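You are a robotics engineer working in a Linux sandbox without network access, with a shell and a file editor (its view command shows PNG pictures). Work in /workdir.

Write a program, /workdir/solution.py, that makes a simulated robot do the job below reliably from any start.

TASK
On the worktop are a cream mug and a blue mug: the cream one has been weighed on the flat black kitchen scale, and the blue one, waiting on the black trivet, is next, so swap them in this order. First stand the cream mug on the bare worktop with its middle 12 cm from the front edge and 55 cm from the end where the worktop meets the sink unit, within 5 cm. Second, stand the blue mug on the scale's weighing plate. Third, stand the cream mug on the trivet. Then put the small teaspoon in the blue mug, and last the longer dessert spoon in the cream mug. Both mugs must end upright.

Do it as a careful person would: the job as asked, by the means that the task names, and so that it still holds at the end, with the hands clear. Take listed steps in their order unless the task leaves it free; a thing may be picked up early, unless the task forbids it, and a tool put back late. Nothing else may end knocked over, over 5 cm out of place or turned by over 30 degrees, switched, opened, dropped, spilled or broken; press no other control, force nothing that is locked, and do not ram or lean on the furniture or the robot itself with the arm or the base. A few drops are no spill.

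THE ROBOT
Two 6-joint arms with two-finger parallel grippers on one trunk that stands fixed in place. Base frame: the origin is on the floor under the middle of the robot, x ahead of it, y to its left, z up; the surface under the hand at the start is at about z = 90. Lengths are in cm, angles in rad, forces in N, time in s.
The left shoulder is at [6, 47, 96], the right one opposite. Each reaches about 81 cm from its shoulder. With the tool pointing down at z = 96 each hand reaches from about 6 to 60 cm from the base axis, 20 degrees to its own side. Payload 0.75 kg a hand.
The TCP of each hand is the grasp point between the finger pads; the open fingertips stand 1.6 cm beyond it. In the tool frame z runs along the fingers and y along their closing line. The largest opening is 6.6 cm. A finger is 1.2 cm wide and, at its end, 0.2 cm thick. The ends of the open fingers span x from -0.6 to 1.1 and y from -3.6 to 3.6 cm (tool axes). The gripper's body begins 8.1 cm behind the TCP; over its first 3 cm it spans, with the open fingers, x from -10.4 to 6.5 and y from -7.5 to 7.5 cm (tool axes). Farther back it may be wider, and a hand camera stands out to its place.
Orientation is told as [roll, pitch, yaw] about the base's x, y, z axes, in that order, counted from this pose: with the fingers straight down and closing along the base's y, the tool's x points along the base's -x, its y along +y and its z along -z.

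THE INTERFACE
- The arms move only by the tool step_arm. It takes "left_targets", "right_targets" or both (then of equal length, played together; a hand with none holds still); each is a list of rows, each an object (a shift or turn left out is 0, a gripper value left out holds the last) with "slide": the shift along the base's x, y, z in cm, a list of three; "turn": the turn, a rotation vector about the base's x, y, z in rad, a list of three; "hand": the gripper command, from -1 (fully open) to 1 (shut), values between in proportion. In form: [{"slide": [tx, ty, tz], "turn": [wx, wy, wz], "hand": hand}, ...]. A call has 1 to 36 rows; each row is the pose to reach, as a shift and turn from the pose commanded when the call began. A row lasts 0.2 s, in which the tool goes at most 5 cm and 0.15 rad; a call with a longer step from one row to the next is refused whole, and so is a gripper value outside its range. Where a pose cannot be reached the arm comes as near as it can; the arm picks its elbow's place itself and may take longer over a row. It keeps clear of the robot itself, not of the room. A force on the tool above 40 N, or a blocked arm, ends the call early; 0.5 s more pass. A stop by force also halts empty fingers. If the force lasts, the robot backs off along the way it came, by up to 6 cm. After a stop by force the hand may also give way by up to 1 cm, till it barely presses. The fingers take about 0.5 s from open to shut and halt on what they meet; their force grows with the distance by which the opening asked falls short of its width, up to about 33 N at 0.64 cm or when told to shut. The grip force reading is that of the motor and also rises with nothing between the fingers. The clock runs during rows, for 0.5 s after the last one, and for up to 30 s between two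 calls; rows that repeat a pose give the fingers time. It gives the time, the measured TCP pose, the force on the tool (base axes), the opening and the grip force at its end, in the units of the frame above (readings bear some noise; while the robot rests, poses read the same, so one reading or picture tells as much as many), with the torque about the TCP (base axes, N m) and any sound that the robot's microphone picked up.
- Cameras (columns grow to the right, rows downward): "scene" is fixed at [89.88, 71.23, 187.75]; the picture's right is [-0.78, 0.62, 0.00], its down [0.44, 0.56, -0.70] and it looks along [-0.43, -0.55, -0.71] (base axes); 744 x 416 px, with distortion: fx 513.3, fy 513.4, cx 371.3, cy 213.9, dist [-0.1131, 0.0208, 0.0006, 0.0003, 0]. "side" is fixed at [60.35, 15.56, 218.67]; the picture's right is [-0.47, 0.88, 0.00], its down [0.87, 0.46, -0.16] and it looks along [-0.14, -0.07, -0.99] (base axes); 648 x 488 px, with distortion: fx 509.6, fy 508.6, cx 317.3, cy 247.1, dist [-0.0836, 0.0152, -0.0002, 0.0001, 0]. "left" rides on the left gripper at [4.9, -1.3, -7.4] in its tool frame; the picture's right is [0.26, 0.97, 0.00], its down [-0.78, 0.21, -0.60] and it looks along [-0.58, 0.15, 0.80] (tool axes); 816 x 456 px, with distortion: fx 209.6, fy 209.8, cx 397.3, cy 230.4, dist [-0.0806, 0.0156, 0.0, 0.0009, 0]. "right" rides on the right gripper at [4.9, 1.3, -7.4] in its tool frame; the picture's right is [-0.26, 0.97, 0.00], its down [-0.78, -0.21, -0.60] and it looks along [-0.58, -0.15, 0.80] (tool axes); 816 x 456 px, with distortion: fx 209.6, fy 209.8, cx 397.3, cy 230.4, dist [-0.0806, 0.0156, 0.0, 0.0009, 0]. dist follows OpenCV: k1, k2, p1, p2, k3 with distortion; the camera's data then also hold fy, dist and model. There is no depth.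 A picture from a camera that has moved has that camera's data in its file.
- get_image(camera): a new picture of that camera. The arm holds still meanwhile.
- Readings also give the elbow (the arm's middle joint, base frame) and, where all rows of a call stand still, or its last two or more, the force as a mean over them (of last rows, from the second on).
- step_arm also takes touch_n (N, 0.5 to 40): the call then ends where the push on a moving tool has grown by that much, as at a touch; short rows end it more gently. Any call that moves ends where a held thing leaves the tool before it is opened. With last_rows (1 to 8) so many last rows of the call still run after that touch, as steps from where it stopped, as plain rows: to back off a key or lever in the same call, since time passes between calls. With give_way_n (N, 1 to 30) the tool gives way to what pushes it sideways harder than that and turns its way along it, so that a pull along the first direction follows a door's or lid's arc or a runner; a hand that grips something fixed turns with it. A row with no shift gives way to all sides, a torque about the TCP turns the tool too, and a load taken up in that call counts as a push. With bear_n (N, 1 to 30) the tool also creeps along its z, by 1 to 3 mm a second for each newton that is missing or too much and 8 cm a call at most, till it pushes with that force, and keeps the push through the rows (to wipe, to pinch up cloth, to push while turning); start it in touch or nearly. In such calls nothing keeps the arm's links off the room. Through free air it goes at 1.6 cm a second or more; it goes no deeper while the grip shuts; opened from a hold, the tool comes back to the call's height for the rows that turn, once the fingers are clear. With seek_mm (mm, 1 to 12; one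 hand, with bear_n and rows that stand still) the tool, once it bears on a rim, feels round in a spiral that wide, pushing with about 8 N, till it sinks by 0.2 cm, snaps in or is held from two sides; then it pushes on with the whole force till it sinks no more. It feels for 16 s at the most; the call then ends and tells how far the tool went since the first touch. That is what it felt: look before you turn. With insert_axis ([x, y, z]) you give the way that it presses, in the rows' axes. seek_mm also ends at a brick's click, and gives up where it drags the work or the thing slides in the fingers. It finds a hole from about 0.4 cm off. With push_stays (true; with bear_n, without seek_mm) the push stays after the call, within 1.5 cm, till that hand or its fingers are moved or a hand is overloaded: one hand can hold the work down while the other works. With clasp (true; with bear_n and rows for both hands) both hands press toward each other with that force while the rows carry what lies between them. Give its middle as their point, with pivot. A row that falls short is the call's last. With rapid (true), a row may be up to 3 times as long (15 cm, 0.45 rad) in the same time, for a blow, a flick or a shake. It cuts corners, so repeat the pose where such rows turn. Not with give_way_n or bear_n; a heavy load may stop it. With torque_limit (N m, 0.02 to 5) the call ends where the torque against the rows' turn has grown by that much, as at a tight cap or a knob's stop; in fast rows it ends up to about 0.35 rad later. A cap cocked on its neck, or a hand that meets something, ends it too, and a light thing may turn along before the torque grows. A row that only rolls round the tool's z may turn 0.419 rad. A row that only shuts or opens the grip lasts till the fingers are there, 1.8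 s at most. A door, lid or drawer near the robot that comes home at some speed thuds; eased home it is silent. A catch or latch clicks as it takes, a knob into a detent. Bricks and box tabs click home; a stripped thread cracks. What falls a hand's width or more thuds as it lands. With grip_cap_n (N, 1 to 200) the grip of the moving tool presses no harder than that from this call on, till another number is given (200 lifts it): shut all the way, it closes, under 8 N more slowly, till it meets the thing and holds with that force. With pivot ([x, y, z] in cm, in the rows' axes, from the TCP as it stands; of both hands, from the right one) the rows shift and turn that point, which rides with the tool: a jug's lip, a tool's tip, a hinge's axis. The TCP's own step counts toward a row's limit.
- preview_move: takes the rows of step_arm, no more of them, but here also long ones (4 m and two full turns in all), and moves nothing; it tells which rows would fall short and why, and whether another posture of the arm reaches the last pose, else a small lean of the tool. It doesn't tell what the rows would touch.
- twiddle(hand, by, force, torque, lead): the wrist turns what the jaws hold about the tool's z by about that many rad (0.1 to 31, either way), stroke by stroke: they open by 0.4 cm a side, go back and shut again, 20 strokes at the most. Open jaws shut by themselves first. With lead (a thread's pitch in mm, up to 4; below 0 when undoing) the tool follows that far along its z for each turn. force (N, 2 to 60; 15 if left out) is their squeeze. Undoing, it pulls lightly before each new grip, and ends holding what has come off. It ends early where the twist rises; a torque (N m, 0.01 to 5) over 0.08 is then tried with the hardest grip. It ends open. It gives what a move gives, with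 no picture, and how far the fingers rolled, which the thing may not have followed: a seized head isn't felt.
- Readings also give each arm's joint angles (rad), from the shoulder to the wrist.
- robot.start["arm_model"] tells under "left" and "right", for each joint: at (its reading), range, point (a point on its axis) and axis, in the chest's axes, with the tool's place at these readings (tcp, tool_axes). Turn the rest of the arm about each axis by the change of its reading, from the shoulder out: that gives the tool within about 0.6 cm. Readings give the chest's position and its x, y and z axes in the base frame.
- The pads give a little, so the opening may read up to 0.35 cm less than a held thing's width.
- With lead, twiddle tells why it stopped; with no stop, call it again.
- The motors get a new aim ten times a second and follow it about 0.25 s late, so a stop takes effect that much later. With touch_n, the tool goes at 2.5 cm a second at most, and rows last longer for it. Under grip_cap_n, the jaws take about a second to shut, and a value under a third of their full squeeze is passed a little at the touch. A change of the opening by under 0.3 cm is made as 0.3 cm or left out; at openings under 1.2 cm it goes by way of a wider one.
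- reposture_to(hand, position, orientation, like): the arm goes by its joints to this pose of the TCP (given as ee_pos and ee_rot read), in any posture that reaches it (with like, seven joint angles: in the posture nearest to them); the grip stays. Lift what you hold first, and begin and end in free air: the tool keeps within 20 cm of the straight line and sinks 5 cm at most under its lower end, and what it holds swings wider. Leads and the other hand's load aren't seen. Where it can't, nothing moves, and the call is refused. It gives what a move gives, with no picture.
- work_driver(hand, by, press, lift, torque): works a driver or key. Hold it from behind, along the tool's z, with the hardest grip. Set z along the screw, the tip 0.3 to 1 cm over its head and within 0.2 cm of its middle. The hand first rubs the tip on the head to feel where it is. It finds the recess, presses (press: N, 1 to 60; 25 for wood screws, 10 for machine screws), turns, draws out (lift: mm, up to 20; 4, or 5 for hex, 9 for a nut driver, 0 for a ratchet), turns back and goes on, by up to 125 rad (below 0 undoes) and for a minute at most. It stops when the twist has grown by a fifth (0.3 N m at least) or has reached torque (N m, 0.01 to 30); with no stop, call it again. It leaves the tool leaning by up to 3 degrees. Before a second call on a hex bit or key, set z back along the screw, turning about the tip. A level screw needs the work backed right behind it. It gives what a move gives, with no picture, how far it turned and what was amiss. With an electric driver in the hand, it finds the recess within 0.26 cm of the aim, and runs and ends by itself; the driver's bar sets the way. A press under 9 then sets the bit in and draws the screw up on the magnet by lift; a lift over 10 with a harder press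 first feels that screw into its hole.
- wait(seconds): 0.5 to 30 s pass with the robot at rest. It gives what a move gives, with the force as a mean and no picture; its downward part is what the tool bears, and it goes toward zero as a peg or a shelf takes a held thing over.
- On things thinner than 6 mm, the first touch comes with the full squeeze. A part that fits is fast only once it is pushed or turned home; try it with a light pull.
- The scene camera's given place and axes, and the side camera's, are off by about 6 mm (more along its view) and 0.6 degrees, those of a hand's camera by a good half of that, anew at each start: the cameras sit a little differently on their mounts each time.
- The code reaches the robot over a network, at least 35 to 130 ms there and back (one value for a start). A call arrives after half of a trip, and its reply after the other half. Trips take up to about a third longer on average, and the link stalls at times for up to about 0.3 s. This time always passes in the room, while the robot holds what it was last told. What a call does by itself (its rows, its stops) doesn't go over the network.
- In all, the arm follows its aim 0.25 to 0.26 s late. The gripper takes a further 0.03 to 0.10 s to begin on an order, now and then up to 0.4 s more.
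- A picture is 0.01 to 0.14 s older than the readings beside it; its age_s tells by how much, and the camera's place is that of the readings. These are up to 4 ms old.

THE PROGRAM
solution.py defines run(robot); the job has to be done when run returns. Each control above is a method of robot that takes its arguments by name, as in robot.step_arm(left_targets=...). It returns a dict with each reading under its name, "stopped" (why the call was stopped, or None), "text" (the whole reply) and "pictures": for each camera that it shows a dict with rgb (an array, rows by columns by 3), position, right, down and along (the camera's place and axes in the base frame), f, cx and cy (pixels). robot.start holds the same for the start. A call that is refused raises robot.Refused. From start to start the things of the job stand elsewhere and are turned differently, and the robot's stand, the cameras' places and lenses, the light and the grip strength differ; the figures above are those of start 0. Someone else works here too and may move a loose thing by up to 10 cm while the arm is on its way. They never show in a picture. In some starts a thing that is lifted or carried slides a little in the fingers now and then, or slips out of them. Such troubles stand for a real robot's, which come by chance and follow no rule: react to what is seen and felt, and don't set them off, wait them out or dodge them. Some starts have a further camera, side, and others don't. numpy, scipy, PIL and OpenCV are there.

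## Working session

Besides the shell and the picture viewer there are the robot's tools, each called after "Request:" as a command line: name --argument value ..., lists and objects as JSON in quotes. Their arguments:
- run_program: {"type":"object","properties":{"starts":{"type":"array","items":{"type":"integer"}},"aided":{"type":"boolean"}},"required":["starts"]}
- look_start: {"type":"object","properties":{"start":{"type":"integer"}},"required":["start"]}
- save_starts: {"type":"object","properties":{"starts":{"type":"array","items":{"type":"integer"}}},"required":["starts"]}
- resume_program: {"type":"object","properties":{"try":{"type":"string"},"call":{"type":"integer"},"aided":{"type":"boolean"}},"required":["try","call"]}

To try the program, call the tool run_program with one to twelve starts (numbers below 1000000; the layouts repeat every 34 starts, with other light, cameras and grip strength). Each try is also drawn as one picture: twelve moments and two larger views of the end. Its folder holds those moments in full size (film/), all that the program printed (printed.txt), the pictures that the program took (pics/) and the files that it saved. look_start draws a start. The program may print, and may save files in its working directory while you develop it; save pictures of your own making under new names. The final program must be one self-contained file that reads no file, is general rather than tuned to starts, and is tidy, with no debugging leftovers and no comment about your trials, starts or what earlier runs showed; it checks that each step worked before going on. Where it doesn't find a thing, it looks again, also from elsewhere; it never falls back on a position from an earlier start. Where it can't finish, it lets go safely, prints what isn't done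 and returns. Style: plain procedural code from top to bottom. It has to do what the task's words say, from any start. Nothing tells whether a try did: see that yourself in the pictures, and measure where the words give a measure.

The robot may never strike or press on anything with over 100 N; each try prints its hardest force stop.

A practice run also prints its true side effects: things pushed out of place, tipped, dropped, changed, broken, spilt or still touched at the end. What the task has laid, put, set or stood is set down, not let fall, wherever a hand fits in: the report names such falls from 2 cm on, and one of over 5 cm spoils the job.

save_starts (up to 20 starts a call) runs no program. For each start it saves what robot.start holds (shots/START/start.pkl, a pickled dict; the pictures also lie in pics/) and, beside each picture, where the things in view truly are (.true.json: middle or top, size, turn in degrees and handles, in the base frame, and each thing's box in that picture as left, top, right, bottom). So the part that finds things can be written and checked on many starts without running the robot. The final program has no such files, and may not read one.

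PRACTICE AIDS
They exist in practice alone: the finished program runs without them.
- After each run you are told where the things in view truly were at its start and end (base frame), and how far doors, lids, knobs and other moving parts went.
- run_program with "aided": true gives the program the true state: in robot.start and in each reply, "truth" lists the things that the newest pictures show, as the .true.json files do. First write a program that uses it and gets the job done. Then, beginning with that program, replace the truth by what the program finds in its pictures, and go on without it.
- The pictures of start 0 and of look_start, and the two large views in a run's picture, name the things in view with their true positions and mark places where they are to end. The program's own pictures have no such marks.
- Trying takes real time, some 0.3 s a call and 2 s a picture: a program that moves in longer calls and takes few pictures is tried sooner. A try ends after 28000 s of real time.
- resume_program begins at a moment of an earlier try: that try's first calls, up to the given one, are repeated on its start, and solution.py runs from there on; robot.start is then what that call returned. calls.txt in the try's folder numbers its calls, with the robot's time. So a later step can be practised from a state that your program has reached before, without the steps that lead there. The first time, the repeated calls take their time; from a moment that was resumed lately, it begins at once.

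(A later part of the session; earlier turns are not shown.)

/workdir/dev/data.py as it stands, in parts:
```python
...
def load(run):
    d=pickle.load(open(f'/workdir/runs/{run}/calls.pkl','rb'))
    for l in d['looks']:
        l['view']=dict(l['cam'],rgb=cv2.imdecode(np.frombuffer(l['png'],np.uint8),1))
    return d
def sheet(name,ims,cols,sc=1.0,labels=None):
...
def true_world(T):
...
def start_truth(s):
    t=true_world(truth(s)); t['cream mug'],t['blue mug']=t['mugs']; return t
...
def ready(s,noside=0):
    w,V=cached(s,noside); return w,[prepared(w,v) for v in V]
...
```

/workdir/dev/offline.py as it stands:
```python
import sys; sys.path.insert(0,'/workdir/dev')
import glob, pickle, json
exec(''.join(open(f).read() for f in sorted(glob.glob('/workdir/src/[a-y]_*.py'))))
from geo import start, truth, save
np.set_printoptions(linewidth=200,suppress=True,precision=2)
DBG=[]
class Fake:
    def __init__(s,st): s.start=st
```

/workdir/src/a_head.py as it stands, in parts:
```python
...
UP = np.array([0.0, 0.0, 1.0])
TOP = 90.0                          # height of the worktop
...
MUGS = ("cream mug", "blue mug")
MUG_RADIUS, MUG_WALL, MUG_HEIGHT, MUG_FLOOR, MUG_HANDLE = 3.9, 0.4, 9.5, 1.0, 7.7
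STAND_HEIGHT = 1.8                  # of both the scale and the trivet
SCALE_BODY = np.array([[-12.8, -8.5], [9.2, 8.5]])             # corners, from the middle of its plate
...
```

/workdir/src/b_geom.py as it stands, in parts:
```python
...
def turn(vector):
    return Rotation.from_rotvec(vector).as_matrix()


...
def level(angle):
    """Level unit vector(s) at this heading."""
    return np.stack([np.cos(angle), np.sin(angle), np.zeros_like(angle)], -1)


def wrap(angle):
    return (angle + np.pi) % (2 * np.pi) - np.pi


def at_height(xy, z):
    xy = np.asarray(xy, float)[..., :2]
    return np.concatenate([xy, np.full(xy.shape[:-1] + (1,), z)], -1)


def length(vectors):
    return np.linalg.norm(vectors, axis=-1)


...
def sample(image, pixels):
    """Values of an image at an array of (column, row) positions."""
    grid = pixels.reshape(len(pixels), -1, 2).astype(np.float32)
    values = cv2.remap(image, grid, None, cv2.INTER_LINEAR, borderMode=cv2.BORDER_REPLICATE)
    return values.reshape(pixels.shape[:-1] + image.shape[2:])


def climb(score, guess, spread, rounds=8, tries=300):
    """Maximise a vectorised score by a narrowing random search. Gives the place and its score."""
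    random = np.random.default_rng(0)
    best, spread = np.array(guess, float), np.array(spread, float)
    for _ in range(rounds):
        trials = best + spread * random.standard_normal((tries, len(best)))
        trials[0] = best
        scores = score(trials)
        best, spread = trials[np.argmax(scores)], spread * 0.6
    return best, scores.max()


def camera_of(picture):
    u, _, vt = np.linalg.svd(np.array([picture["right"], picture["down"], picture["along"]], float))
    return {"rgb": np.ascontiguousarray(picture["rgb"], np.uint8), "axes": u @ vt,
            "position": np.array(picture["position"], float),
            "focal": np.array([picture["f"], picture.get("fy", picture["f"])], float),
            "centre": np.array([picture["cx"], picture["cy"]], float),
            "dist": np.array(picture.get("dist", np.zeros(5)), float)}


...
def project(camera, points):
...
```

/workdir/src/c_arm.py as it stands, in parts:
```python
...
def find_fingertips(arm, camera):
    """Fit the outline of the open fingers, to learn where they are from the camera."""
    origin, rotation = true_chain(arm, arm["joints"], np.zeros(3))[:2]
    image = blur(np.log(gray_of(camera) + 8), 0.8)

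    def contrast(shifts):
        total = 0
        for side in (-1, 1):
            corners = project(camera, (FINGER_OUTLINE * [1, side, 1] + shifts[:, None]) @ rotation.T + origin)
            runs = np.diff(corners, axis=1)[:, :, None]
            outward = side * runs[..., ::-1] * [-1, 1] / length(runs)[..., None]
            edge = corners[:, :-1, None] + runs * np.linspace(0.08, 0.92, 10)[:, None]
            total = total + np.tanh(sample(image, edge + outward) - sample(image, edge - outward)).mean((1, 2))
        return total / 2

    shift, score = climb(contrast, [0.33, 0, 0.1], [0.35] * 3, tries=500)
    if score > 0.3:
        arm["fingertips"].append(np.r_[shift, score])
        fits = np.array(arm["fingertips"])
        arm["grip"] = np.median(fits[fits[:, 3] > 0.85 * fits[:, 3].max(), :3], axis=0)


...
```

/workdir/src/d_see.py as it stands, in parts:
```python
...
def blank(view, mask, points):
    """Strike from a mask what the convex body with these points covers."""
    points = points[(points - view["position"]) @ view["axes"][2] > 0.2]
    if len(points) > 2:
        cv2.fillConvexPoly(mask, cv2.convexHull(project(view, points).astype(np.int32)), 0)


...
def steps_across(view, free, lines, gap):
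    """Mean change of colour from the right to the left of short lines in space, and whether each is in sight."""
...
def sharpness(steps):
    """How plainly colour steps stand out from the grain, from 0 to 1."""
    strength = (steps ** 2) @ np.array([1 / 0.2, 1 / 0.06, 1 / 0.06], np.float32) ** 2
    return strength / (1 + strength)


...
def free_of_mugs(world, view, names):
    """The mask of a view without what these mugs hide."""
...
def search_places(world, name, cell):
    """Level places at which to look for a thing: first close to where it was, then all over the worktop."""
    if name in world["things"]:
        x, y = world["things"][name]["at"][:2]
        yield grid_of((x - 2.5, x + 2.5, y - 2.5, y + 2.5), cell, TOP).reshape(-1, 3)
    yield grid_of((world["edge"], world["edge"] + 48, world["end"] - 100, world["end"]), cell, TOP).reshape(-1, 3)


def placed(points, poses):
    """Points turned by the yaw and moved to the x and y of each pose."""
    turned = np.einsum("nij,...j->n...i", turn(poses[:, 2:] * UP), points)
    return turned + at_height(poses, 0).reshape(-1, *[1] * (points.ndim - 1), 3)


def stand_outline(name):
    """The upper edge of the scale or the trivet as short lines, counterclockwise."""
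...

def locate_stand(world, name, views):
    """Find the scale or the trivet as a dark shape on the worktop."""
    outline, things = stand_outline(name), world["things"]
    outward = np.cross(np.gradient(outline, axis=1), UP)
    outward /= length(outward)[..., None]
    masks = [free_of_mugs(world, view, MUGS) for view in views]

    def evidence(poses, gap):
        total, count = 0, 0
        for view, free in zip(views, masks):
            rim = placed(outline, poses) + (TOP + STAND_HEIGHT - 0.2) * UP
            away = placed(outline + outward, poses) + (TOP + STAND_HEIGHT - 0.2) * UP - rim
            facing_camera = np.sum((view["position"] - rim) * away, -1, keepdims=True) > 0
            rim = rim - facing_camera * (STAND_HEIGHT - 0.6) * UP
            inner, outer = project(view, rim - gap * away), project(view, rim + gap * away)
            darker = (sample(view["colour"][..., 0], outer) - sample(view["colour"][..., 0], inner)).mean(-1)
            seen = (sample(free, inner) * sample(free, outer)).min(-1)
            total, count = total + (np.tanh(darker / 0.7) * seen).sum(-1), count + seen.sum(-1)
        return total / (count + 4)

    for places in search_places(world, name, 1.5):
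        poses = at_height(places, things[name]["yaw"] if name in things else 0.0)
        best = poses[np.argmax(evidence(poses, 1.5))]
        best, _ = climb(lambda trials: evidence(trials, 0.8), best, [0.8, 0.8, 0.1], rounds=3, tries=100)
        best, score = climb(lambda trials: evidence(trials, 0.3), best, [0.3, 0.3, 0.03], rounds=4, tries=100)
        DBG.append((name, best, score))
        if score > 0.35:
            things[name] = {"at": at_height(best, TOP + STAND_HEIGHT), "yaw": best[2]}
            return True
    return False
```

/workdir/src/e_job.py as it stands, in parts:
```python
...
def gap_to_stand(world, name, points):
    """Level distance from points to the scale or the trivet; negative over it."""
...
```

View /workdir/v/c.png

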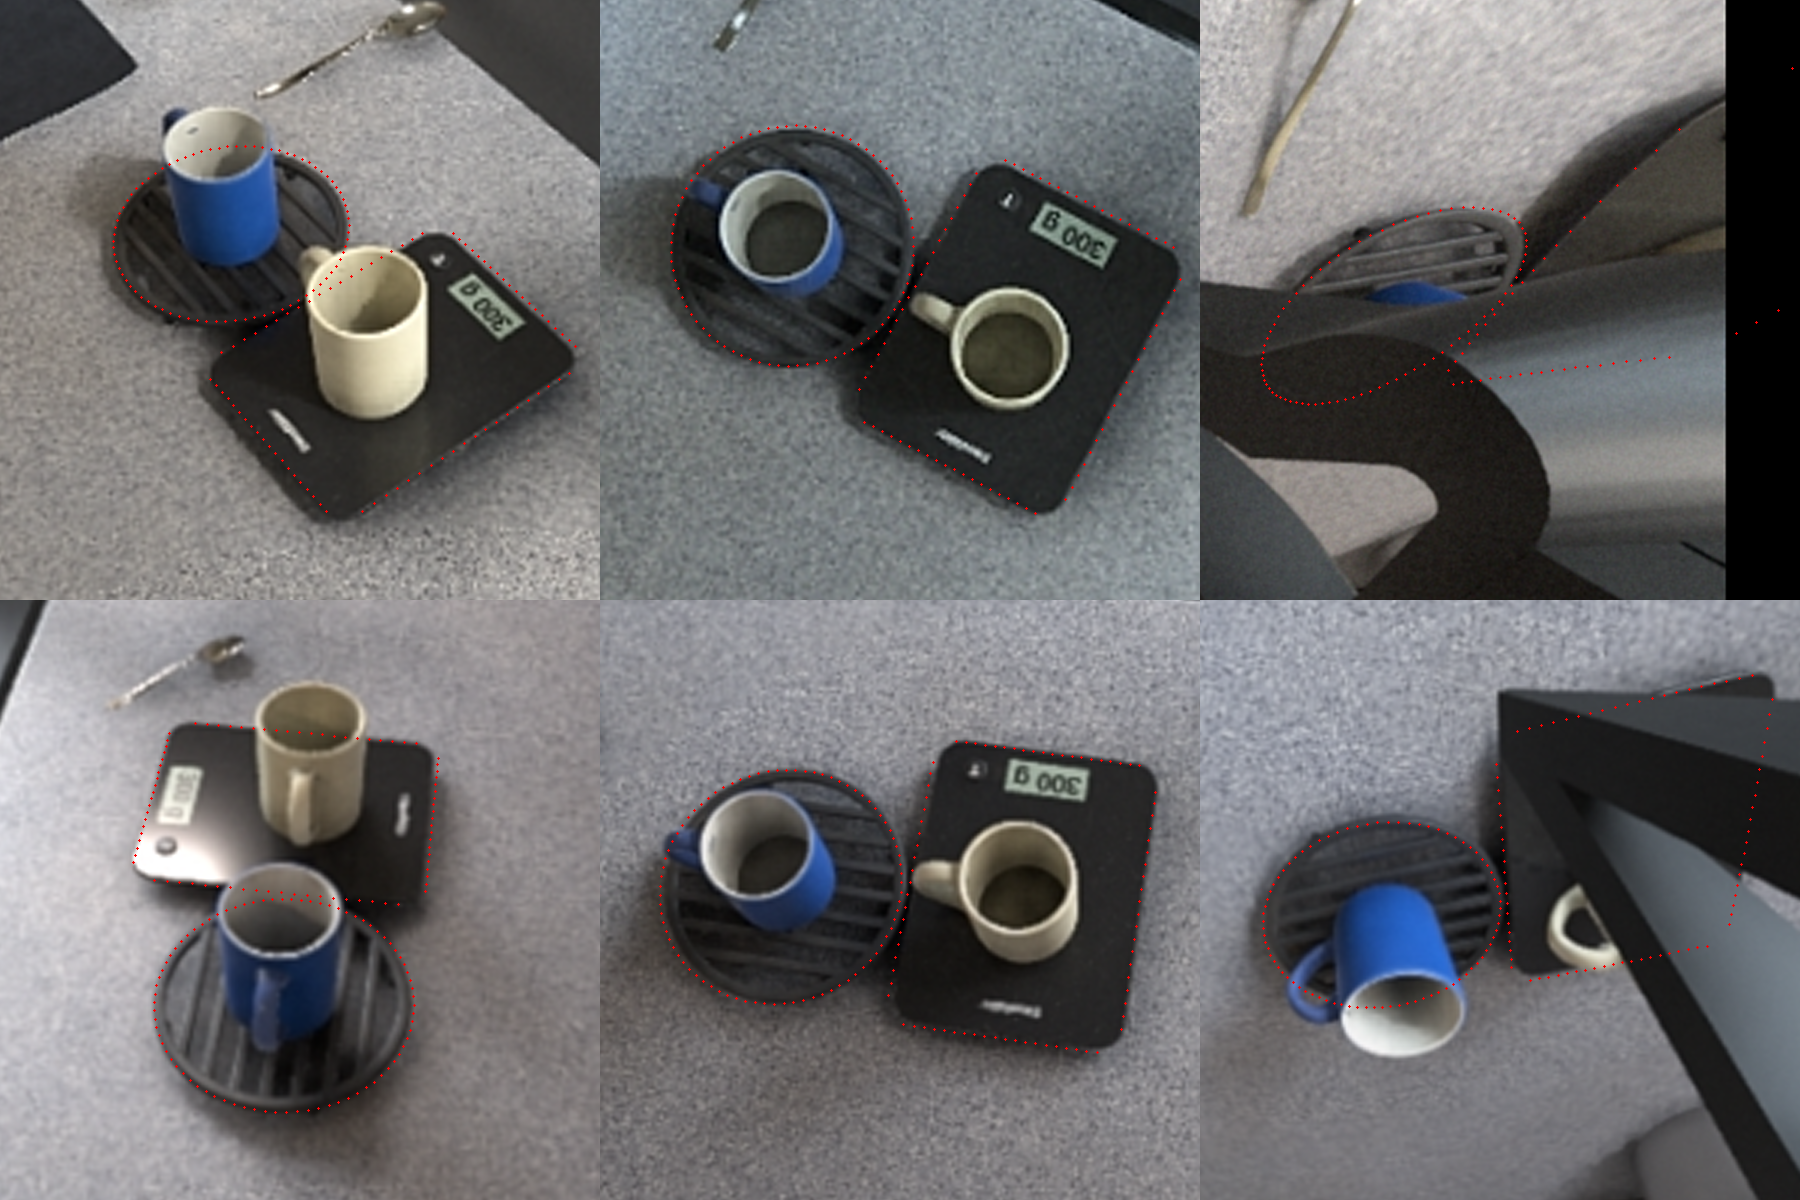

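```bash
cd /workdir && python - <<'E'
p='src/d_see.py'; s=open(p).read()
s=s.replace("rim = rim - facing_camera * (STAND_HEIGHT - 0.6) * UP","rim = rim - facing_camera * 0.7 * UP").replace("np.tanh(darker / 0.7)","np.tanh(darker / (0.25 + 0.3 * gap))")
s+='''

def ground_at(world, places):
    """Height of what a mug would stand on at these places."""
    gaps = [gap_to_stand(world, name, places) for name in ("scale", "trivet") if name in world["things"]]
    return TOP + STAND_HEIGHT * (np.min(gaps, axis=0) < 0 if len(gaps) == 2 else np.ones(len(places)))


def mug_tint(view, name):
    """How much each pixel has the colour of a mug, from 0 to 1."""
    yellow = view["colour"][..., 1]
    return np.clip((yellow - 0.04) / 0.14 if name == "cream mug" else (-yellow - 0.1) / 0.3, 0, 1)


def round_mugs(view, feet, around, radius, height):
    """Points round upright mugs. around is -1 to 1 over the wall that faces the camera, and 1 to 3 behind."""
    toward = (view["position"] - feet).reshape(-1, *[1] * np.ndim(around), 3)
    half = np.arccos(np.minimum(MUG_RADIUS / length(toward[..., :2]), 0.99))
    angle = np.arctan2(toward[..., 1], toward[..., 0]) + np.where(around <= 1, around * half,
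                                                                   half + (around - 1) * (np.pi - half))
    return view["position"] - toward + radius[..., None] * level(angle) + height[..., None] * UP


def mug_colouring(view, tint, free, feet):
    """Mean tint on the walls of mugs at these feet and just round them, and how much of the wall shows."""
    around, height = np.meshgrid(np.linspace(-0.7, 0.7, 4), [1.2, 3.5, 6, 8.3])
    wall = project(view, round_mugs(view, feet, around.ravel(), np.array(MUG_RADIUS), height.ravel()))
    around, height = np.array([[-1, -1, -1, -0.4, 0.4, 1, 1, 1, 1.6, 2, 2.4], [8, 4, 0, 0, 0, 0, 4, 8, 9.5, 9.5, 9.5]])
    halo = project(view, round_mugs(view, feet, around, np.array(MUG_RADIUS + 1.2), height))
    toward = view["position"] - feet - MUG_HEIGHT * UP
    seen = sample(free, wall) * (length(toward[:, :2]) / length(toward))[:, None]
    return (sample(tint, wall) * seen).mean(1), (sample(tint, halo) * sample(free, halo)).mean(1), seen.mean(1)


def mug_edges(view, free, feet):
    """Summed sharpness of the outlines of mugs at these feet, and how much of the outlines shows."""
    rise, sweep, ones = np.linspace(0.6, 9.3, 15), np.linspace(-0.93, 0.93, 15), np.ones(15)
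    around, radius, height = np.array([
        [-ones, MUG_RADIUS * ones, rise], [ones, MUG_RADIUS * ones, rise], [sweep, (MUG_RADIUS - 0.1) * ones, 0.2 * ones],
        [sweep + 2, (MUG_RADIUS - 0.05) * ones, (MUG_HEIGHT - 0.1) * ones],
        [sweep, (MUG_RADIUS - 0.3) * ones, MUG_HEIGHT * ones]]).swapaxes(0, 1).reshape(3, 15, 5)
    steps, seen = steps_across(view, free, round_mugs(view, feet, around, radius, height), 1.2)
    return (sharpness(0.6 * steps) * seen).sum(1), seen.sum(1)


def handle_heading(views, tints, masks, foot, before):
    """The heading at which the pictures show a mug's handle; where they show none, the nearest that they allow."""
    yaws = np.arange(72) * np.pi / 36
    loop = np.array([[5.2, 0, 8.0], [6.4, 0, 7.8], [7.1, 0, 6.6], [7.1, 0, 5.4], [6.5, 0, 4.1], [5.4, 0, 2.9]])
    points = placed(loop, np.c_[np.tile(foot[:2], (72, 1)), yaws]) + foot[2] * UP
    score = 0.3 * np.cos(yaws - before)
    for view, tint, free in zip(views, tints, masks):
        free, ring, pixels = free.copy(), (MUG_RADIUS + 0.3) * level(yaws), project(view, points)
        blank(view, free, foot + np.r_[ring, ring + MUG_HEIGHT * UP])
        score += ((sample(tint, pixels) - 0.4) * sample(free, pixels)).sum(1)
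    return wrap(yaws[np.argmax(score + np.roll(score, 1) + np.roll(score, -1))])


def locate_mug(world, name, views):
    """Find an upright mug by its colour, then fit its outline."""
    things, other = world["things"], MUGS[1 - MUGS.index(name)]
    tints = [mug_tint(view, name) for view in views]

    def colouring(feet):
        wall, halo, seen = np.array([mug_colouring(*seen, feet) for seen in zip(views, tints, masks)]).swapaxes(0, 1)
        return (wall - halo * seen).sum(0) / (seen.sum(0) + 0.15)

    def outline(feet):
        sharp, seen = np.sum([mug_edges(view, free, feet) for view, free in zip(views, masks)], axis=0)
        return sharp / (seen + 2)

    for places in search_places(world, name, 1.0):
        masks = [view["free"] for view in views]
        places[:, 2] = ground_at(world, places)
        foot = places[np.argmax(colouring(places))]
        masks = [free_of_mugs(world, view, [other] * int(other in things and length(things[other]["at"] - view["position"])
                                                         < length(foot - view["position"]))) for view in views]
        xy, _ = climb(lambda xy: outline(at_height(xy, foot[2])) + 0.5 * colouring(at_height(xy, foot[2])), foot[:2], [0.7, 0.7], rounds=7, tries=100)
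        foot = at_height(xy, foot[2])
        DBG.append((name, foot, outline(foot[None])[0], colouring(foot[None])[0]))
        if outline(foot[None])[0] > 0.3 and colouring(foot[None])[0] > 0.3:
            before = things[name]["yaw"] if name in things else 0.0
            things[name] = {"at": foot, "yaw": handle_heading(views, tints, masks, foot, before)}
            return True
    return False
'''
open(p,'w').write(s)
E
cat > dev/t_start.py <<'E'
import sys,time; sys.path.insert(0,'/workdir/dev')
from data import *
from multiprocessing import Pool
np.set_printoptions(threshold=100000); cv2.setNumThreads(1)
def one(job):
    s,n=job
    w,V=ready(s,n); T=start_truth(s); DBG.clear(); w.update(edge=T['edge'],end=T['end'],things={}); t=time.time()
    r=[s,n]
    for name in MUGS:
        ok=locate_mug(w,name,V); _,b,e,c=DBG[-1]; r+=[*(b[:2]-T[name]['at'][:2]),np.degrees(wrap(w['things'][name]['yaw']-T[name]['yaw'])) if ok else 999,e,c]
    for name in('scale','trivet'):
        locate_stand(w,name,V); _,b,sc=DBG[-1]; r+=[*(b[:2]-T[name]['at'][:2]),sc]
    return r+[time.time()-t]
with Pool(2) as p: R=np.array(p.map(one,[(s,n) for s in range(60) for n in(0,1)]))
print(R.min(0)); print(R.max(0)); print(np.median(R,0)); print(R[(np.abs(R[:,[2,3,7,8,12,13,15,16]]).max(1)>0.8)|(np.abs(R[:,[4,9]]).max(1)>25)|(R[:,[5,6,10,11,14,17]].min(1)<0.35)])
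E
OMP_NUM_THREADS=1 python dev/t_start.py
```

```text
[   0.      0.     -3.92   -8.39 -160.      0.2     0.22   -0.64   -0.74   -5.      0.69    0.66   -0.41  -55.02    0.29   -7.2    -1.11    0.25    0.81]
[ 59.     1.     4.98   7.09 999.     0.83   0.73   0.45   1.13 175.     0.85   0.89  20.09   0.33   0.76   3.23  18.48   0.63   1.97]
[29.5   0.5  -0.16 -0.11  5.    0.73  0.49 -0.08  0.04  0.    0.79  0.81  0.07 -0.39  0.62 -0.13  0.69  0.47  1.14]
[[   0.      1.     -0.09   -0.36  110.      0.74    0.54    0.13   -0.02  125.      0.75    0.79    0.48   -0.95    0.59    0.1     0.2     0.61    1.19]
 [   2.      1.      2.17   -6.05  170.      0.37    0.56   -0.06    0.07   -5.      0.76    0.85    0.09   -0.17    0.63    0.03    0.07    0.55    1.2 ]
 [   3.      0.     -0.06    0.35  999.      0.82    0.27   -0.03    0.41    0.      0.83    0.86   -0.02   -0.09    0.6     0.18   -0.21    0.46    1.6 ]
 [   3.      1.      0.07   -0.29  999.      0.63    0.22   -0.15    0.54   -5.      0.79    0.86   -0.07   -0.08    0.54    0.09   -0.12    0.44    1.2 ]
 [   4.      0.     -0.27   -2.33  165.      0.44    0.48   -0.31   -0.19    0.      0.83    0.81    0.01   -0.58    0.68   -4.77   16.96    0.37    1.6 ]
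 [   4.      1.     -0.33   -0.41    0.      0.75    0.42   -0.35   -0.28  145.      0.76    0.79    0.05   -0.78    0.63   -6.18   17.92    0.3     1.2 ]
 [   5.      0.     -0.21   -0.18    5.      0.82    0.61   -0.08   -0.14    0.      0.83    0.85   -0.05   -0.2     0.65   -5.86   17.09    0.39    1.57]
 [   5.      1.     -2.82   -6.89  120.      0.39    0.56    0.29   -0.03  140.      0.72    0.79    0.31   -0.42    0.56   -0.07   18.48    0.29    1.19]
 [   6.      0.     -0.29    0.25    5.      0.8     0.52   -0.32    0.31    0.      0.8     0.85    0.15    0.25    0.71   -6.61   17.83    0.42    1.48]
 [   6.      1.     -0.45    0.01  145.      0.72    0.49   -0.49    0.24    0.      0.75    0.83   -0.14   -0.      0.69   -6.3    18.06    0.39    1.17]
 [   7.      0.     -0.2    -0.37  999.      0.78    0.29   -0.08   -0.05    0.      0.81    0.86   -0.05   -0.61    0.62    0.02   -0.73    0.47    1.15]
 [   7.      1.     -1.3    -2.73  125.      0.38    0.31   -0.06   -0.03   -5.      0.78    0.86   -0.07   -0.75    0.58   -0.17    0.75    0.44    1.42]
 [   9.      0.      0.22   -0.27    0.      0.74    0.46    0.27   -0.15    0.      0.82    0.85    0.41   -0.41    0.76   -4.05   17.25    0.41    1.19]
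 [   9.      1.      0.34   -0.51    0.      0.67    0.46    0.3    -0.37    0.      0.79    0.85    0.53   -0.68    0.7    -3.84   17.22    0.42    1.15]
 [  10.      0.      0.11   -0.3     5.      0.81    0.58    0.09   -0.18    0.      0.8     0.77    0.27   -0.38    0.71   -5.93   17.32    0.38    1.52]
 [  11.      0.     -0.23    0.16    0.      0.79    0.49   -0.24    0.14    0.      0.82    0.81   -0.08   -0.33    0.67   -4.78   17.39    0.42    1.64]
 [  11.      1.     -3.92   -5.6   115.      0.4     0.55   -0.31    0.09  130.      0.74    0.8     0.11   -0.64    0.62   -0.22    0.16    0.51    1.03]
 [  12.      1.     -0.36    0.03    5.      0.74    0.67   -0.35    0.1     0.      0.79    0.79   19.23  -45.78    0.66   -0.14   -0.65    0.51    0.89]
 [  13.      0.     -0.04   -0.13    0.      0.78    0.44    0.25    0.06   -5.      0.82    0.82    0.36   -0.63    0.58   -5.49   17.06    0.37    1.97]
 [  13.      1.     -2.45   -6.22  125.      0.44    0.51    0.45    0.2    -5.      0.79    0.82    0.62   -0.16    0.5     0.52   -0.13    0.55    1.35]
 [  14.      0.     -0.72    7.09  999.      0.2     0.48   -0.15    0.1     0.      0.83    0.74    0.01   -0.36    0.47   -0.02   -0.66    0.51    1.29]
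 [  14.      1.     -0.61    6.98  999.      0.27    0.51   -0.1     0.03    0.      0.78    0.77    0.32  -10.29    0.29    0.01   -0.17    0.54    0.88]
 [  15.      1.     -0.7    -0.37    0.      0.69    0.57   -0.47   -0.05    0.      0.78    0.74    3.53   -0.46    0.33   -0.37   -0.3     0.57    0.97]
 [  16.      0.     -0.21   -0.08    0.      0.79    0.56   -0.22   -0.06    0.      0.82    0.76   -0.05   -0.48    0.65   -6.62   17.32    0.4     1.34]
 [  16.      1.     -0.91   -5.75  135.      0.32    0.56   -0.06    0.03  145.      0.74    0.79    0.03   -0.29    0.62   -0.02   -0.31    0.55    0.93]
 [  17.      0.     -0.17   -0.07    5.      0.73    0.45   -0.1     0.05   -5.      0.78    0.72   -0.1    -0.48    0.66   -4.79   17.49    0.43    1.27]
 [  17.      1.     -0.26   -0.06    5.      0.57    0.49   -0.13    0.26   -5.      0.69    0.7    -0.12   -0.43    0.54   -0.34   -1.11    0.46    0.86]
 [  18.      0.     -0.06    0.21    0.      0.79    0.55   -0.1     0.17    0.      0.82    0.8     0.03   -0.16    0.61   -5.9    17.47    0.34    1.13]
 [  18.      1.     -0.08   -0.01  135.      0.73    0.53   -0.19   -0.1   135.      0.74    0.84   -0.05   -0.12    0.53   -4.77   16.38    0.33    0.82]
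 [  19.      0.     -0.05    0.02    5.      0.78    0.46    0.06   -0.09   -5.      0.83    0.86    0.17   -0.37    0.7    -5.75   17.29    0.43    1.27]
 [  19.      1.     -0.16   -0.17    0.      0.74    0.56    0.13   -0.23  175.      0.74    0.8     0.31   -0.43    0.64   -5.78   17.19    0.4     0.98]
 [  20.      0.      0.01    0.01    0.      0.8     0.48    0.15   -0.02    0.      0.8     0.8     0.16   -0.5     0.66   -4.56   17.29    0.4     1.21]
 [  20.      1.     -2.01   -6.27  130.      0.47    0.58    0.27    0.04  140.      0.74    0.77    0.16   -0.6     0.58   -4.17   16.96    0.37    0.94]
 [  21.      0.     -0.32    0.27    5.      0.76    0.68   -0.32    0.27    0.      0.8     0.83    8.06  -55.02    0.52    3.23   17.88    0.42    1.13]
 [  21.      1.     -0.42    0.42   10.      0.67    0.69   -0.44    0.42    0.      0.76    0.82   20.09  -54.94    0.57   -0.17   -0.15    0.51    0.9 ]
 [  22.      0.     -0.33   -0.02    0.      0.79    0.41   -0.34    0.03    0.      0.81    0.81   -0.18   -0.43    0.64   -4.95   17.2     0.37    1.13]
 [  22.      1.     -0.53   -0.08 -160.      0.76    0.34   -0.64    0.15   -5.      0.78    0.85   -0.19   -0.24    0.56   -0.62    0.17    0.57    0.87]
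 [  23.      0.     -0.21   -0.35    0.      0.75    0.54   -0.06   -0.31    0.      0.82    0.84   -0.17   -0.73    0.64   -6.66   17.06    0.38    1.19]
 [  23.      1.     -0.19   -0.53  135.      0.68    0.51    0.08   -0.25  140.      0.78    0.88   -0.13   -1.29    0.57   -6.51   17.26    0.37    0.88]
 [  24.      0.     -2.63   -4.82  130.      0.32    0.55    0.07    0.16    0.      0.8     0.87    0.09   -0.24    0.65    0.14    0.31    0.63    1.24]
 [  24.      1.     -2.22   -4.43  120.      0.31    0.59    0.27    0.24   -5.      0.76    0.87    0.11   -0.52    0.56    0.25    0.32    0.56    0.88]
 [  25.      0.     -0.58   -0.16    0.      0.77    0.42   -0.47   -0.15    0.      0.78    0.74   -0.35   -0.61    0.7     2.95   17.47    0.41    1.26]
 [  25.      1.     -2.03   -7.69  140.      0.44    0.49   -0.5    -0.12  140.      0.7     0.73   -0.41   -0.39    0.66   -1.06   18.24    0.25    0.89]
 [  26.      0.     -0.31   -0.29    0.      0.71    0.5    -0.32   -0.07    0.      0.81    0.74    0.06   -0.73    0.68   -5.45   17.35    0.48    1.31]
 [  26.      1.     -0.37   -0.32    5.      0.65    0.5    -0.47   -0.01   -5.      0.77    0.74    0.25   -0.63    0.66   -5.66   17.28    0.46    0.95]
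 [  27.      1.     -0.19    0.41  140.      0.73    0.54   -0.33    0.82   -5.      0.79    0.85   -0.33    0.29    0.47   -0.25    0.76    0.56    0.92]
 [  28.      1.      0.1    -0.07    5.      0.75    0.44    0.04    0.06    0.      0.78    0.84    0.12   -1.24    0.39   -0.02    0.79    0.45    0.91]
 [  29.      0.      0.45   -0.07    5.      0.78    0.43    0.4    -0.09   -5.      0.85    0.89    0.64   -0.46    0.6    -5.44   17.21    0.41    1.23]
 [  29.      1.      0.29   -0.22  130.      0.72    0.49    0.34   -0.34  130.      0.79    0.89    0.55   -1.18    0.55   -4.21   16.78    0.35    0.92]
 [  30.      0.     -0.05   -0.28  999.      0.8     0.3    -0.13    0.03    0.      0.83    0.86    0.05   -0.4     0.59    0.1    -0.68    0.42    1.15]
 [  30.      1.      0.77   -2.94  165.      0.5     0.37    0.02    0.2    -5.      0.78    0.85    0.1    -0.34    0.57   -4.76   17.4     0.34    0.87]
 [  32.      1.     -0.26   -0.04   35.      0.68    0.7    -0.32    0.26   30.      0.76    0.75   19.6   -43.01    0.45   -0.09   -0.02    0.56    0.92]
 [  33.      1.     -0.02   -8.39  145.      0.58    0.43    0.11    0.1    -5.      0.75    0.75    0.32   -0.23    0.58    0.16   -0.06    0.55    0.85]
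 [  34.      0.     -0.05    0.27    5.      0.79    0.3    -0.05    0.2     0.      0.82    0.8    -0.     -0.17    0.69   -5.89   17.49    0.4     1.14]
 [  34.      1.      0.22   -4.86  150.      0.44    0.42    0.14    0.22  150.      0.7     0.68    0.16    0.01    0.61    0.25   -0.22    0.59    0.81]
 [  35.      0.     -0.36   -0.1     5.      0.78    0.47   -0.42   -0.09    0.      0.83    0.81   -0.26   -0.54    0.7    -6.34   17.17    0.47    1.15]
 [  35.      1.     -0.36   -0.06   15.      0.72    0.53   -0.44   -0.02    0.      0.78    0.76   -0.23   -0.35    0.66   -5.48   17.51    0.4     0.85]
 [  36.      0.     -0.31    0.01    0.      0.73    0.57   -0.15    0.03   -5.      0.8     0.81   -0.17   -0.39    0.66    3.1    17.76    0.46    1.15]
 [  36.      1.     -0.46   -0.41  130.      0.7     0.5    -0.2     0.06   -5.      0.79    0.85   -0.14   -0.66    0.57   -5.85   16.93    0.36    0.81]
 [  37.      0.     -0.32    0.39    5.      0.79    0.34   -0.21    0.63    0.      0.8     0.84   -0.27    0.09    0.59   -0.11    0.81    0.57    1.12]
 [  37.      1.     -0.32    0.46 -155.      0.71    0.3    -0.09    1.13   -5.      0.75    0.85   -0.04    0.33    0.5    -0.11    1.12    0.56    0.87]
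 [  38.      0.     -0.02    0.21    5.      0.67    0.37   -0.07    0.29    0.      0.73    0.66    0.25   -0.17    0.7    -5.52   17.84    0.47    1.1 ]
 [  38.      1.      0.17    0.38  999.      0.62    0.28    0.25    0.55   -5.      0.75    0.73    0.34    0.13    0.6     0.28   -0.03    0.45    0.86]
 [  40.      0.     -3.03   -7.04  155.      0.38    0.39   -0.14    0.04    0.      0.8     0.83    0.15    0.04    0.62   -0.05    0.03    0.56    1.52]
 [  40.      1.     -3.02   -7.28  130.      0.43    0.43    0.15    0.12   -5.      0.76    0.81    0.27   -0.41    0.56    0.07   -0.16    0.54    1.05]
 [  41.      0.      0.03    0.07  999.      0.82    0.27   -0.12    0.1     0.      0.82    0.78    0.07   -0.38    0.61    0.1    -0.31    0.51    1.44]
 [  41.      1.      0.48   -6.84  145.      0.48    0.31   -0.11    0.3     0.      0.77    0.8     0.23   -0.34    0.6     0.13   -0.02    0.57    1.16]
 [  42.      0.     -0.03    0.26    0.      0.83    0.39   -0.02    0.56    0.      0.84    0.85    0.05   -0.18    0.64   -6.08   17.41    0.41    1.52]
 [  43.      0.      0.05   -0.42    5.      0.78    0.38    0.04   -0.32    0.      0.79    0.84    0.52   -0.68    0.6    -4.56   17.11    0.4     1.5 ]
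 [  43.      1.      0.14   -0.63  125.      0.75    0.39    0.24   -0.34  130.      0.75    0.85    0.61   -1.33    0.57   -4.1    16.85    0.38    1.17]
 [  44.      0.     -0.15   -0.01    0.      0.77    0.67   -0.15   -0.03    0.      0.82    0.79    0.03   -0.49    0.71   -5.51   17.28    0.44    1.46]
 [  44.      1.     -0.32   -0.07   25.      0.73    0.67   -0.34    0.1    15.      0.8     0.82   -0.14   -0.3     0.66   -5.97   17.23    0.39    1.01]
 [  45.      0.      1.05   -0.86  175.      0.42    0.45   -0.15    0.2     0.      0.84    0.84    0.01   -0.27    0.73   -5.24   17.65    0.43    1.12]
 [  45.      1.     -0.2    -0.08   10.      0.72    0.33   -0.21    0.14   -5.      0.81    0.83   -0.01   -0.38    0.64   -6.15   17.56    0.4     0.85]
 [  46.      0.     -0.25   -0.34    0.      0.76    0.57   -0.15   -0.26    0.      0.81    0.87   -0.17   -0.56    0.61   -0.03   -0.88    0.53    1.14]
 [  46.      1.     -0.15   -0.43    0.      0.68    0.58   -0.06   -0.2    -5.      0.76    0.86   -0.05   -0.61    0.52    0.13   -0.88    0.53    0.92]
 [  47.      0.     -0.25    0.02    0.      0.82    0.43   -0.07    0.19    0.      0.82    0.84    0.09   -0.13    0.68   -7.07   17.93    0.37    1.39]
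 [  47.      1.     -0.46   -0.46  140.      0.74    0.38   -0.22    0.27   -5.      0.78    0.85   -0.07   -0.23    0.62   -0.34    0.03    0.63    0.88]
 [  48.      0.     -0.03    0.16    5.      0.72    0.46   -0.03    0.2     0.      0.81    0.75    0.37   -0.25    0.66   -5.74   17.45    0.48    1.14]
 [  48.      1.     -0.02    0.17    5.      0.61    0.48    0.11    0.29   -5.      0.74    0.7     0.52   -0.28    0.68   -5.98   17.6     0.45    0.85]
 [  49.      0.      3.79    6.14  999.      0.29    0.44   -0.12   -0.01    0.      0.82    0.72   -0.03   -0.48    0.64   -0.12   -0.61    0.51    1.22]
 [  49.      1.      0.9     1.49    5.      0.37    0.56   -0.19   -0.11    0.      0.79    0.75   -0.03   -0.73    0.55   -6.01   17.01    0.43    1.07]
 [  50.      0.     -0.22   -0.05    0.      0.78    0.49   -0.13   -0.04    0.      0.76    0.8    -0.12   -0.4     0.66   -7.14   17.66    0.35    1.13]
 [  50.      1.     -0.22   -0.16  150.      0.73    0.44   -0.05   -0.06  155.      0.72    0.82   -0.07   -0.1     0.66   -7.2    17.75    0.34    0.85]
 [  51.      0.     -0.11   -0.09    0.      0.79    0.6    -0.21    0.01    0.      0.84    0.67   -0.05   -0.45    0.69   -5.28   17.57    0.42    1.11]
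 [  52.      0.     -0.08   -0.02    5.      0.75    0.47   -0.17    0.04    0.      0.81    0.73    0.02   -0.49    0.67   -5.94   17.26    0.46    1.13]
 [  52.      1.      2.54    4.26  999.      0.27    0.55   -0.12    0.21    0.      0.76    0.68    0.19   -0.08    0.6     0.07   -0.27    0.54    1.08]
 [  53.      1.     -1.89   -4.78  130.      0.36    0.55   -0.05    0.08  130.      0.7     0.81    0.25   -0.72    0.52   -0.02   -0.19    0.49    0.86]
 [  54.      0.     -0.38    0.09    0.      0.75    0.57   -0.33   -0.02    0.      0.81    0.76   -0.25   -0.39    0.64   -6.57   17.36    0.36    1.22]
 [  54.      1.     -0.14   -0.15 -160.      0.77    0.51   -0.23   -0.22  140.      0.78    0.83   -0.19   -0.34    0.6    -5.7    16.2     0.35    0.86]
 [  55.      1.     -0.1    -0.32  135.      0.73    0.64    0.06   -0.08   -5.      0.75    0.87    0.36   -0.      0.59   -0.04    0.14    0.56    0.89]
 [  56.      0.     -0.18   -0.11  999.      0.78    0.25   -0.15   -0.13    0.      0.8     0.73    0.16   -0.52    0.58    0.05   -0.58    0.49    1.19]
 [  56.      1.      4.98   -0.61  999.      0.24    0.27    0.01   -0.26    0.      0.78    0.76    0.2    -0.42    0.52    0.14   -0.38    0.47    0.89]
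 [  57.      0.     -1.08   -3.49  999.      0.2     0.52    0.19   -0.74    0.      0.79    0.83    0.22   -1.17    0.54    0.32   -0.61    0.49    1.14]
 [  57.      1.     -2.63   -5.59  999.      0.24    0.67    0.27   -0.73   -5.      0.77    0.83    0.28   -1.3     0.5     0.2    -0.62    0.61    0.88]
 [  58.      1.     -0.29   -0.14  140.      0.72    0.44   -0.11    0.25   -5.      0.74    0.88   -0.14   -0.32    0.54   -0.12    0.27    0.6     0.92]
 [  59.      0.      0.45   -4.76  160.      0.32    0.49   -0.03    0.21    0.      0.83    0.8     0.06   -0.09    0.72    0.16   -0.      0.62    1.16]
 [  59.      1.      0.7    -4.74  160.      0.42    0.62    0.1     0.32  160.      0.76    0.78    0.12    0.09    0.67   -4.57   17.5     0.35    0.91]]
```

```bash
cd /workdir && cat > /tmp/s.py <<'E'
import sys,time; sys.path.insert(0,'/workdir/dev')
from data import *
d=load('009_start8')
ims=[]
for l in d['looks']:
    if l['call'] in (8,33,58):
        v=l['view']; T=true_world(l['truth'])
        m=min(T['mugs'],key=lambda m:length(m['at']-v['position']))
        r,z=np.meshgrid(np.arange(-5,10,0.025),np.arange(11,-1,-0.025))
        P=m['at']+r[...,None]*level(m['yaw'])+z[...,None]*UP
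        im=sample(v['rgb'],project(v,P)).copy()
        for a in range(-5,10):
            for b in range(0,11): cv2.circle(im,(int((a+5)*40),int((11-b)*40)),2 if (a%5 or b%5) else 4,(255,0,0),-1)
        ims.append(im)
for l in d['looks']:
    if l['call'] in (83,89,118,124):
        v=l['view']; T=true_world(l['truth']); n='teaspoon' if l['call']<100 else 'dessert spoon'; m=T[n]
        a,b=np.meshgrid(np.arange(-2,22,0.04),np.arange(-4,4,0.04))
        P=m['at']+a[...,None]*level(m['yaw'])+b[...,None]*level(m['yaw']+np.pi/2)+0.8*UP
        im=sample(v['rgb'],project(v,P)).copy()
        for a in range(-2,22):
            for b in (-3,3): cv2.circle(im,(int((a+2)*25),int((b+4)*25)),2 if a%5 else 4,(255,0,0),-1)
        ims.append(im); print(n,(v['position']-m['at'])@turn(UP*m['yaw']))
ims=ims[:3]+[np.vstack(ims[3:5]),np.vstack(ims[5:7])]
sheet('c.png',ims,3)
E
python /tmp/s.py
```

```text
teaspoon [ 1.76  6.81 31.1 ]
teaspoon [ 7.35 -1.81 12.93]
dessert spoon [ 1.92 -0.43 31.01]
dessert spoon [ 7.61  1.05 12.73]
```

View /workdir/v/c.png

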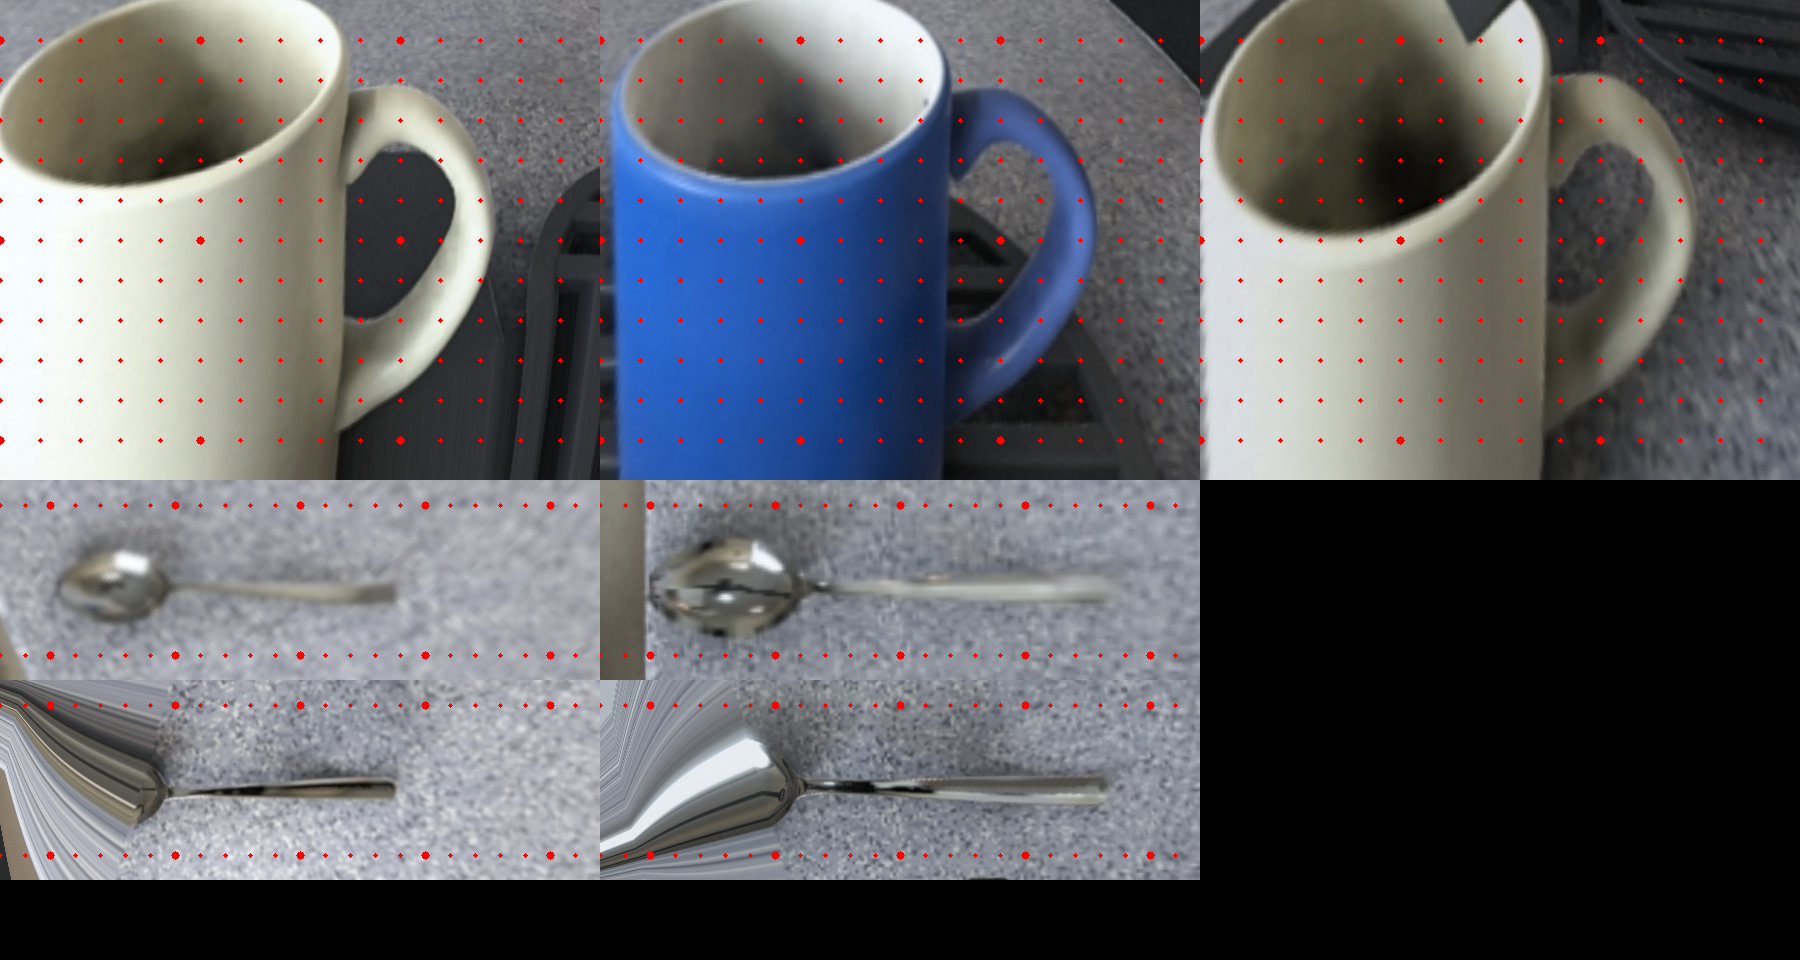

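```bash
cd /workdir && python - <<'E'
p='src/b_geom.py'; s=open(p).read()
i=s.index('def climb'); j=s.index('def camera_of')
s=s[:i]+'''def climb(score, guesses, spread, rounds=7, tries=150):
    """Maximise a vectorised score by a narrowing random search from some guesses. Gives the place and its score."""
    random = np.random.default_rng(0)
    best, spread = np.atleast_2d(guesses), np.array(spread, float)
    for _ in range(rounds):
        around = np.resize(best, (tries + 8 * len(best), len(spread)))
        trials = np.r_[best, around + spread * random.standard_normal(around.shape)]
        scores = score(trials)
        best, spread = trials[np.argsort(-scores)[:len(best) // 3 + 1]], spread * 0.6
    return best[0], scores.max()


'''+s[j:]
open(p,'w').write(s)
p='src/c_arm.py'; s=open(p).read()
s=s.replace("[0.35] * 3, tries=500)","[0.35] * 3, 8, 500)")
open(p,'w').write(s)

p='src/d_see.py'; s=open(p).read()
i=s.index('def locate_stand'); j=s.index('def ground_at')
s=s[:i]+'''def locate_stand(world, name, views):
    """Find the scale or the trivet as a dark shape on the worktop, then fit its outline."""
    things, other = world["things"], STANDS[1 - STANDS.index(name)]
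    outline = stand_outline(name) + (TOP + STAND_HEIGHT - 0.2) * UP
    outward = np.cross(np.gradient(outline, axis=1), UP)
    outward /= length(outward)[..., None]
    masks = [free_of_mugs(world, view, MUGS) for view in views]

    def darkness(poses):
        total = 0
        for view, free in zip(views, masks):
            inner, outer = (project(view, placed((outline + gap * outward)[:, 2], poses)) for gap in (-1.5, 2.5))
            darker = sample(view["colour"], outer)[..., 0] - sample(view["colour"], inner)[..., 0]
            total = total + ((np.tanh(darker / 0.5) - 0.4) * sample(free, inner) * sample(free, outer)).sum(1)
        return total

    def edges(poses):
        rim, sums = placed(outline, poses), []
        away = placed(outline + outward, poses) - rim
        for view, free in zip(views, masks):
            near_side = np.sum((view["position"] - rim) * away, -1, keepdims=True)[:, :, 2:3] > 0
            steps, seen = steps_across(view, free, rim - near_side * 0.7 * UP, 1.5)
            seen = seen * (gap_to_stand(world, other, rim[:, :, 2]) > 2)
            sums.append([(sharpness(0.7 * steps) * seen).sum(1), seen.sum(1)])
        sharp, seen = np.sum(sums, axis=0)
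        return sharp / (seen + 3)

    for places in search_places(world, name, 1.25):
        poses = at_height(places[gap_to_stand(world, other, places) > 5], things[name]["yaw"])
        if len(poses):
            best, score = climb(edges, poses[np.argsort(-darkness(poses))[:10]], [0.6, 0.6, 0.06], 6, 60)
            DBG.append((name, best, score))
            if score > 0.4:
                things[name] = {"at": at_height(best, TOP + STAND_HEIGHT), "yaw": best[2]}
                return True
    return False


'''+s[j:]
s=s.replace('''    gaps = [gap_to_stand(world, name, places) for name in ("scale", "trivet") if name in world["things"]]
''','''    gaps = [gap_to_stand(world, name, places) for name in STANDS if name in world["things"]]
''')
s=s.replace('''    yellow = view["colour"][..., 1]
    return np.clip((yellow - 0.04) / 0.14 if name == "cream mug" else (-yellow - 0.1) / 0.3, 0, 1)
''','''    bright, yellow, _ = np.moveaxis(view["colour"], -1, 0)
    cream = np.minimum(np.maximum((yellow - 0.04) / 0.14, (bright - 0.2) / 0.3), (bright + 0.9) / 0.4)
    return np.clip(cream if name == "cream mug" else (-yellow - 0.1) / 0.3, 0, 1)
''')
s=s.replace("[[5.2, 0, 8.0], [6.4, 0, 7.8], [7.1, 0, 6.6], [7.1, 0, 5.4], [6.5, 0, 4.1], [5.4, 0, 2.9]]","[[4.9, 0, 8.0], [5.7, 0, 7.7], [6.4, 0, 6.9], [6.9, 0, 5.4], [6.5, 0, 3.8], [5.5, 0, 2.4]]")
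i=s.index('    for places in search_places(world, name, 1.0):')
s=s[:i]+'''    def fit(xy):
        feet = at_height(xy, ground_at(world, at_height(xy, TOP)))
        return outline(feet) + 0.3 * colouring(feet)

    for places in search_places(world, name, 1.0):
        masks = [view["free"] for view in views]
        places[:, 2] = ground_at(world, places)
        places = places[np.argsort(-colouring(places))[:40]]
        masks = [free_of_mugs(world, view, [other] * int(other in things and length(things[other]["at"] - view["position"])
                                                         < length(places[0] - view["position"]))) for view in views]
        xy, _ = climb(fit, places[:, :2], [0.4, 0.4], 6, 80)
        foot = at_height(xy, ground_at(world, at_height([xy], TOP))[0])
        DBG.append((name, foot, outline(foot[None])[0], colouring(foot[None])[0]))
        if outline(foot[None])[0] > 0.5 and colouring(foot[None])[0] > 0.2:
            before = things[name]["yaw"] if name in things else 0.0
            things[name] = {"at": foot, "yaw": handle_heading(views, tints, masks, foot, before)}
            return True
    return False
'''
open(p,'w').write(s)
p='src/a_head.py'; s=open(p).read()
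s=s.replace("STAND_HEIGHT = 1.8                  # of both the scale and the trivet",'STANDS = ("scale", "trivet")\nSTAND_HEIGHT = 1.8')
open(p,'w').write(s)
p='dev/t_start.py'; s=open(p).read()
s=s.replace("    for name in('scale','trivet'):","    for m,st in zip(MUGS,STANDS): w['things'][st]=dict(at=w['things'].get(m,T[m])['at'],yaw=0.0)\n    for name in('scale','trivet'):")
i=s.index('print(R.min')
s=s[:i]+'''print(R.min(0)); print(R.max(0)); print(np.median(R,0)); B=R[(np.abs(R[:,[2,3,7,8,12,13,15,16]]).max(1)>1.0)|(R[:,[5,10,14,17]].min(1)<0.5)|(R[:,[6,11]].min(1)<0.25)]
print(len(B)); print(B[:12]); print('yaw bad',[((np.abs(R[R[:,1]==n][:,k])>25).sum()) for n in(0,1) for k in(4,9)])
'''
open(p,'w').write(s)
E
OMP_NUM_THREADS=1 python dev/t_start.py
```

```text
multiprocessing.pool.RemoteTraceback: 
"""
Traceback (most recent call last):
  File "/workdir/dev/t_start.py", line 10, in one
    ok=locate_mug(w,name,V); _,b,e,c=DBG[-1]; r+=[*(b[:2]-T[name]['at'][:2]),np.degrees(wrap(w['things'][name]['yaw']-T[name]['yaw'])) if ok else 999,e,c]
  File "<string>", line 779, in locate_mug
  File "<string>", line 93, in climb
  File "<string>", line 770, in fit
  File "<string>", line 68, in at_height
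ValueError: could not broadcast input array from shape (440,) into shape (440,1)
"""

The above exception was the direct cause of the following exception:

Traceback (most recent call last):
  File "/workdir/dev/t_start.py", line 15, in <module>
    with Pool(2) as p: R=np.array(p.map(one,[(s,n) for s in range(60) for n in(0,1)]))
                                  ~~~~~^^^^^^^^^^^^^^^^^^^^^^^^^^^^^^^^^^^^^^^^^^^^^^
ValueError: could not broadcast input array from shape (440,) into shape (440,1)
```

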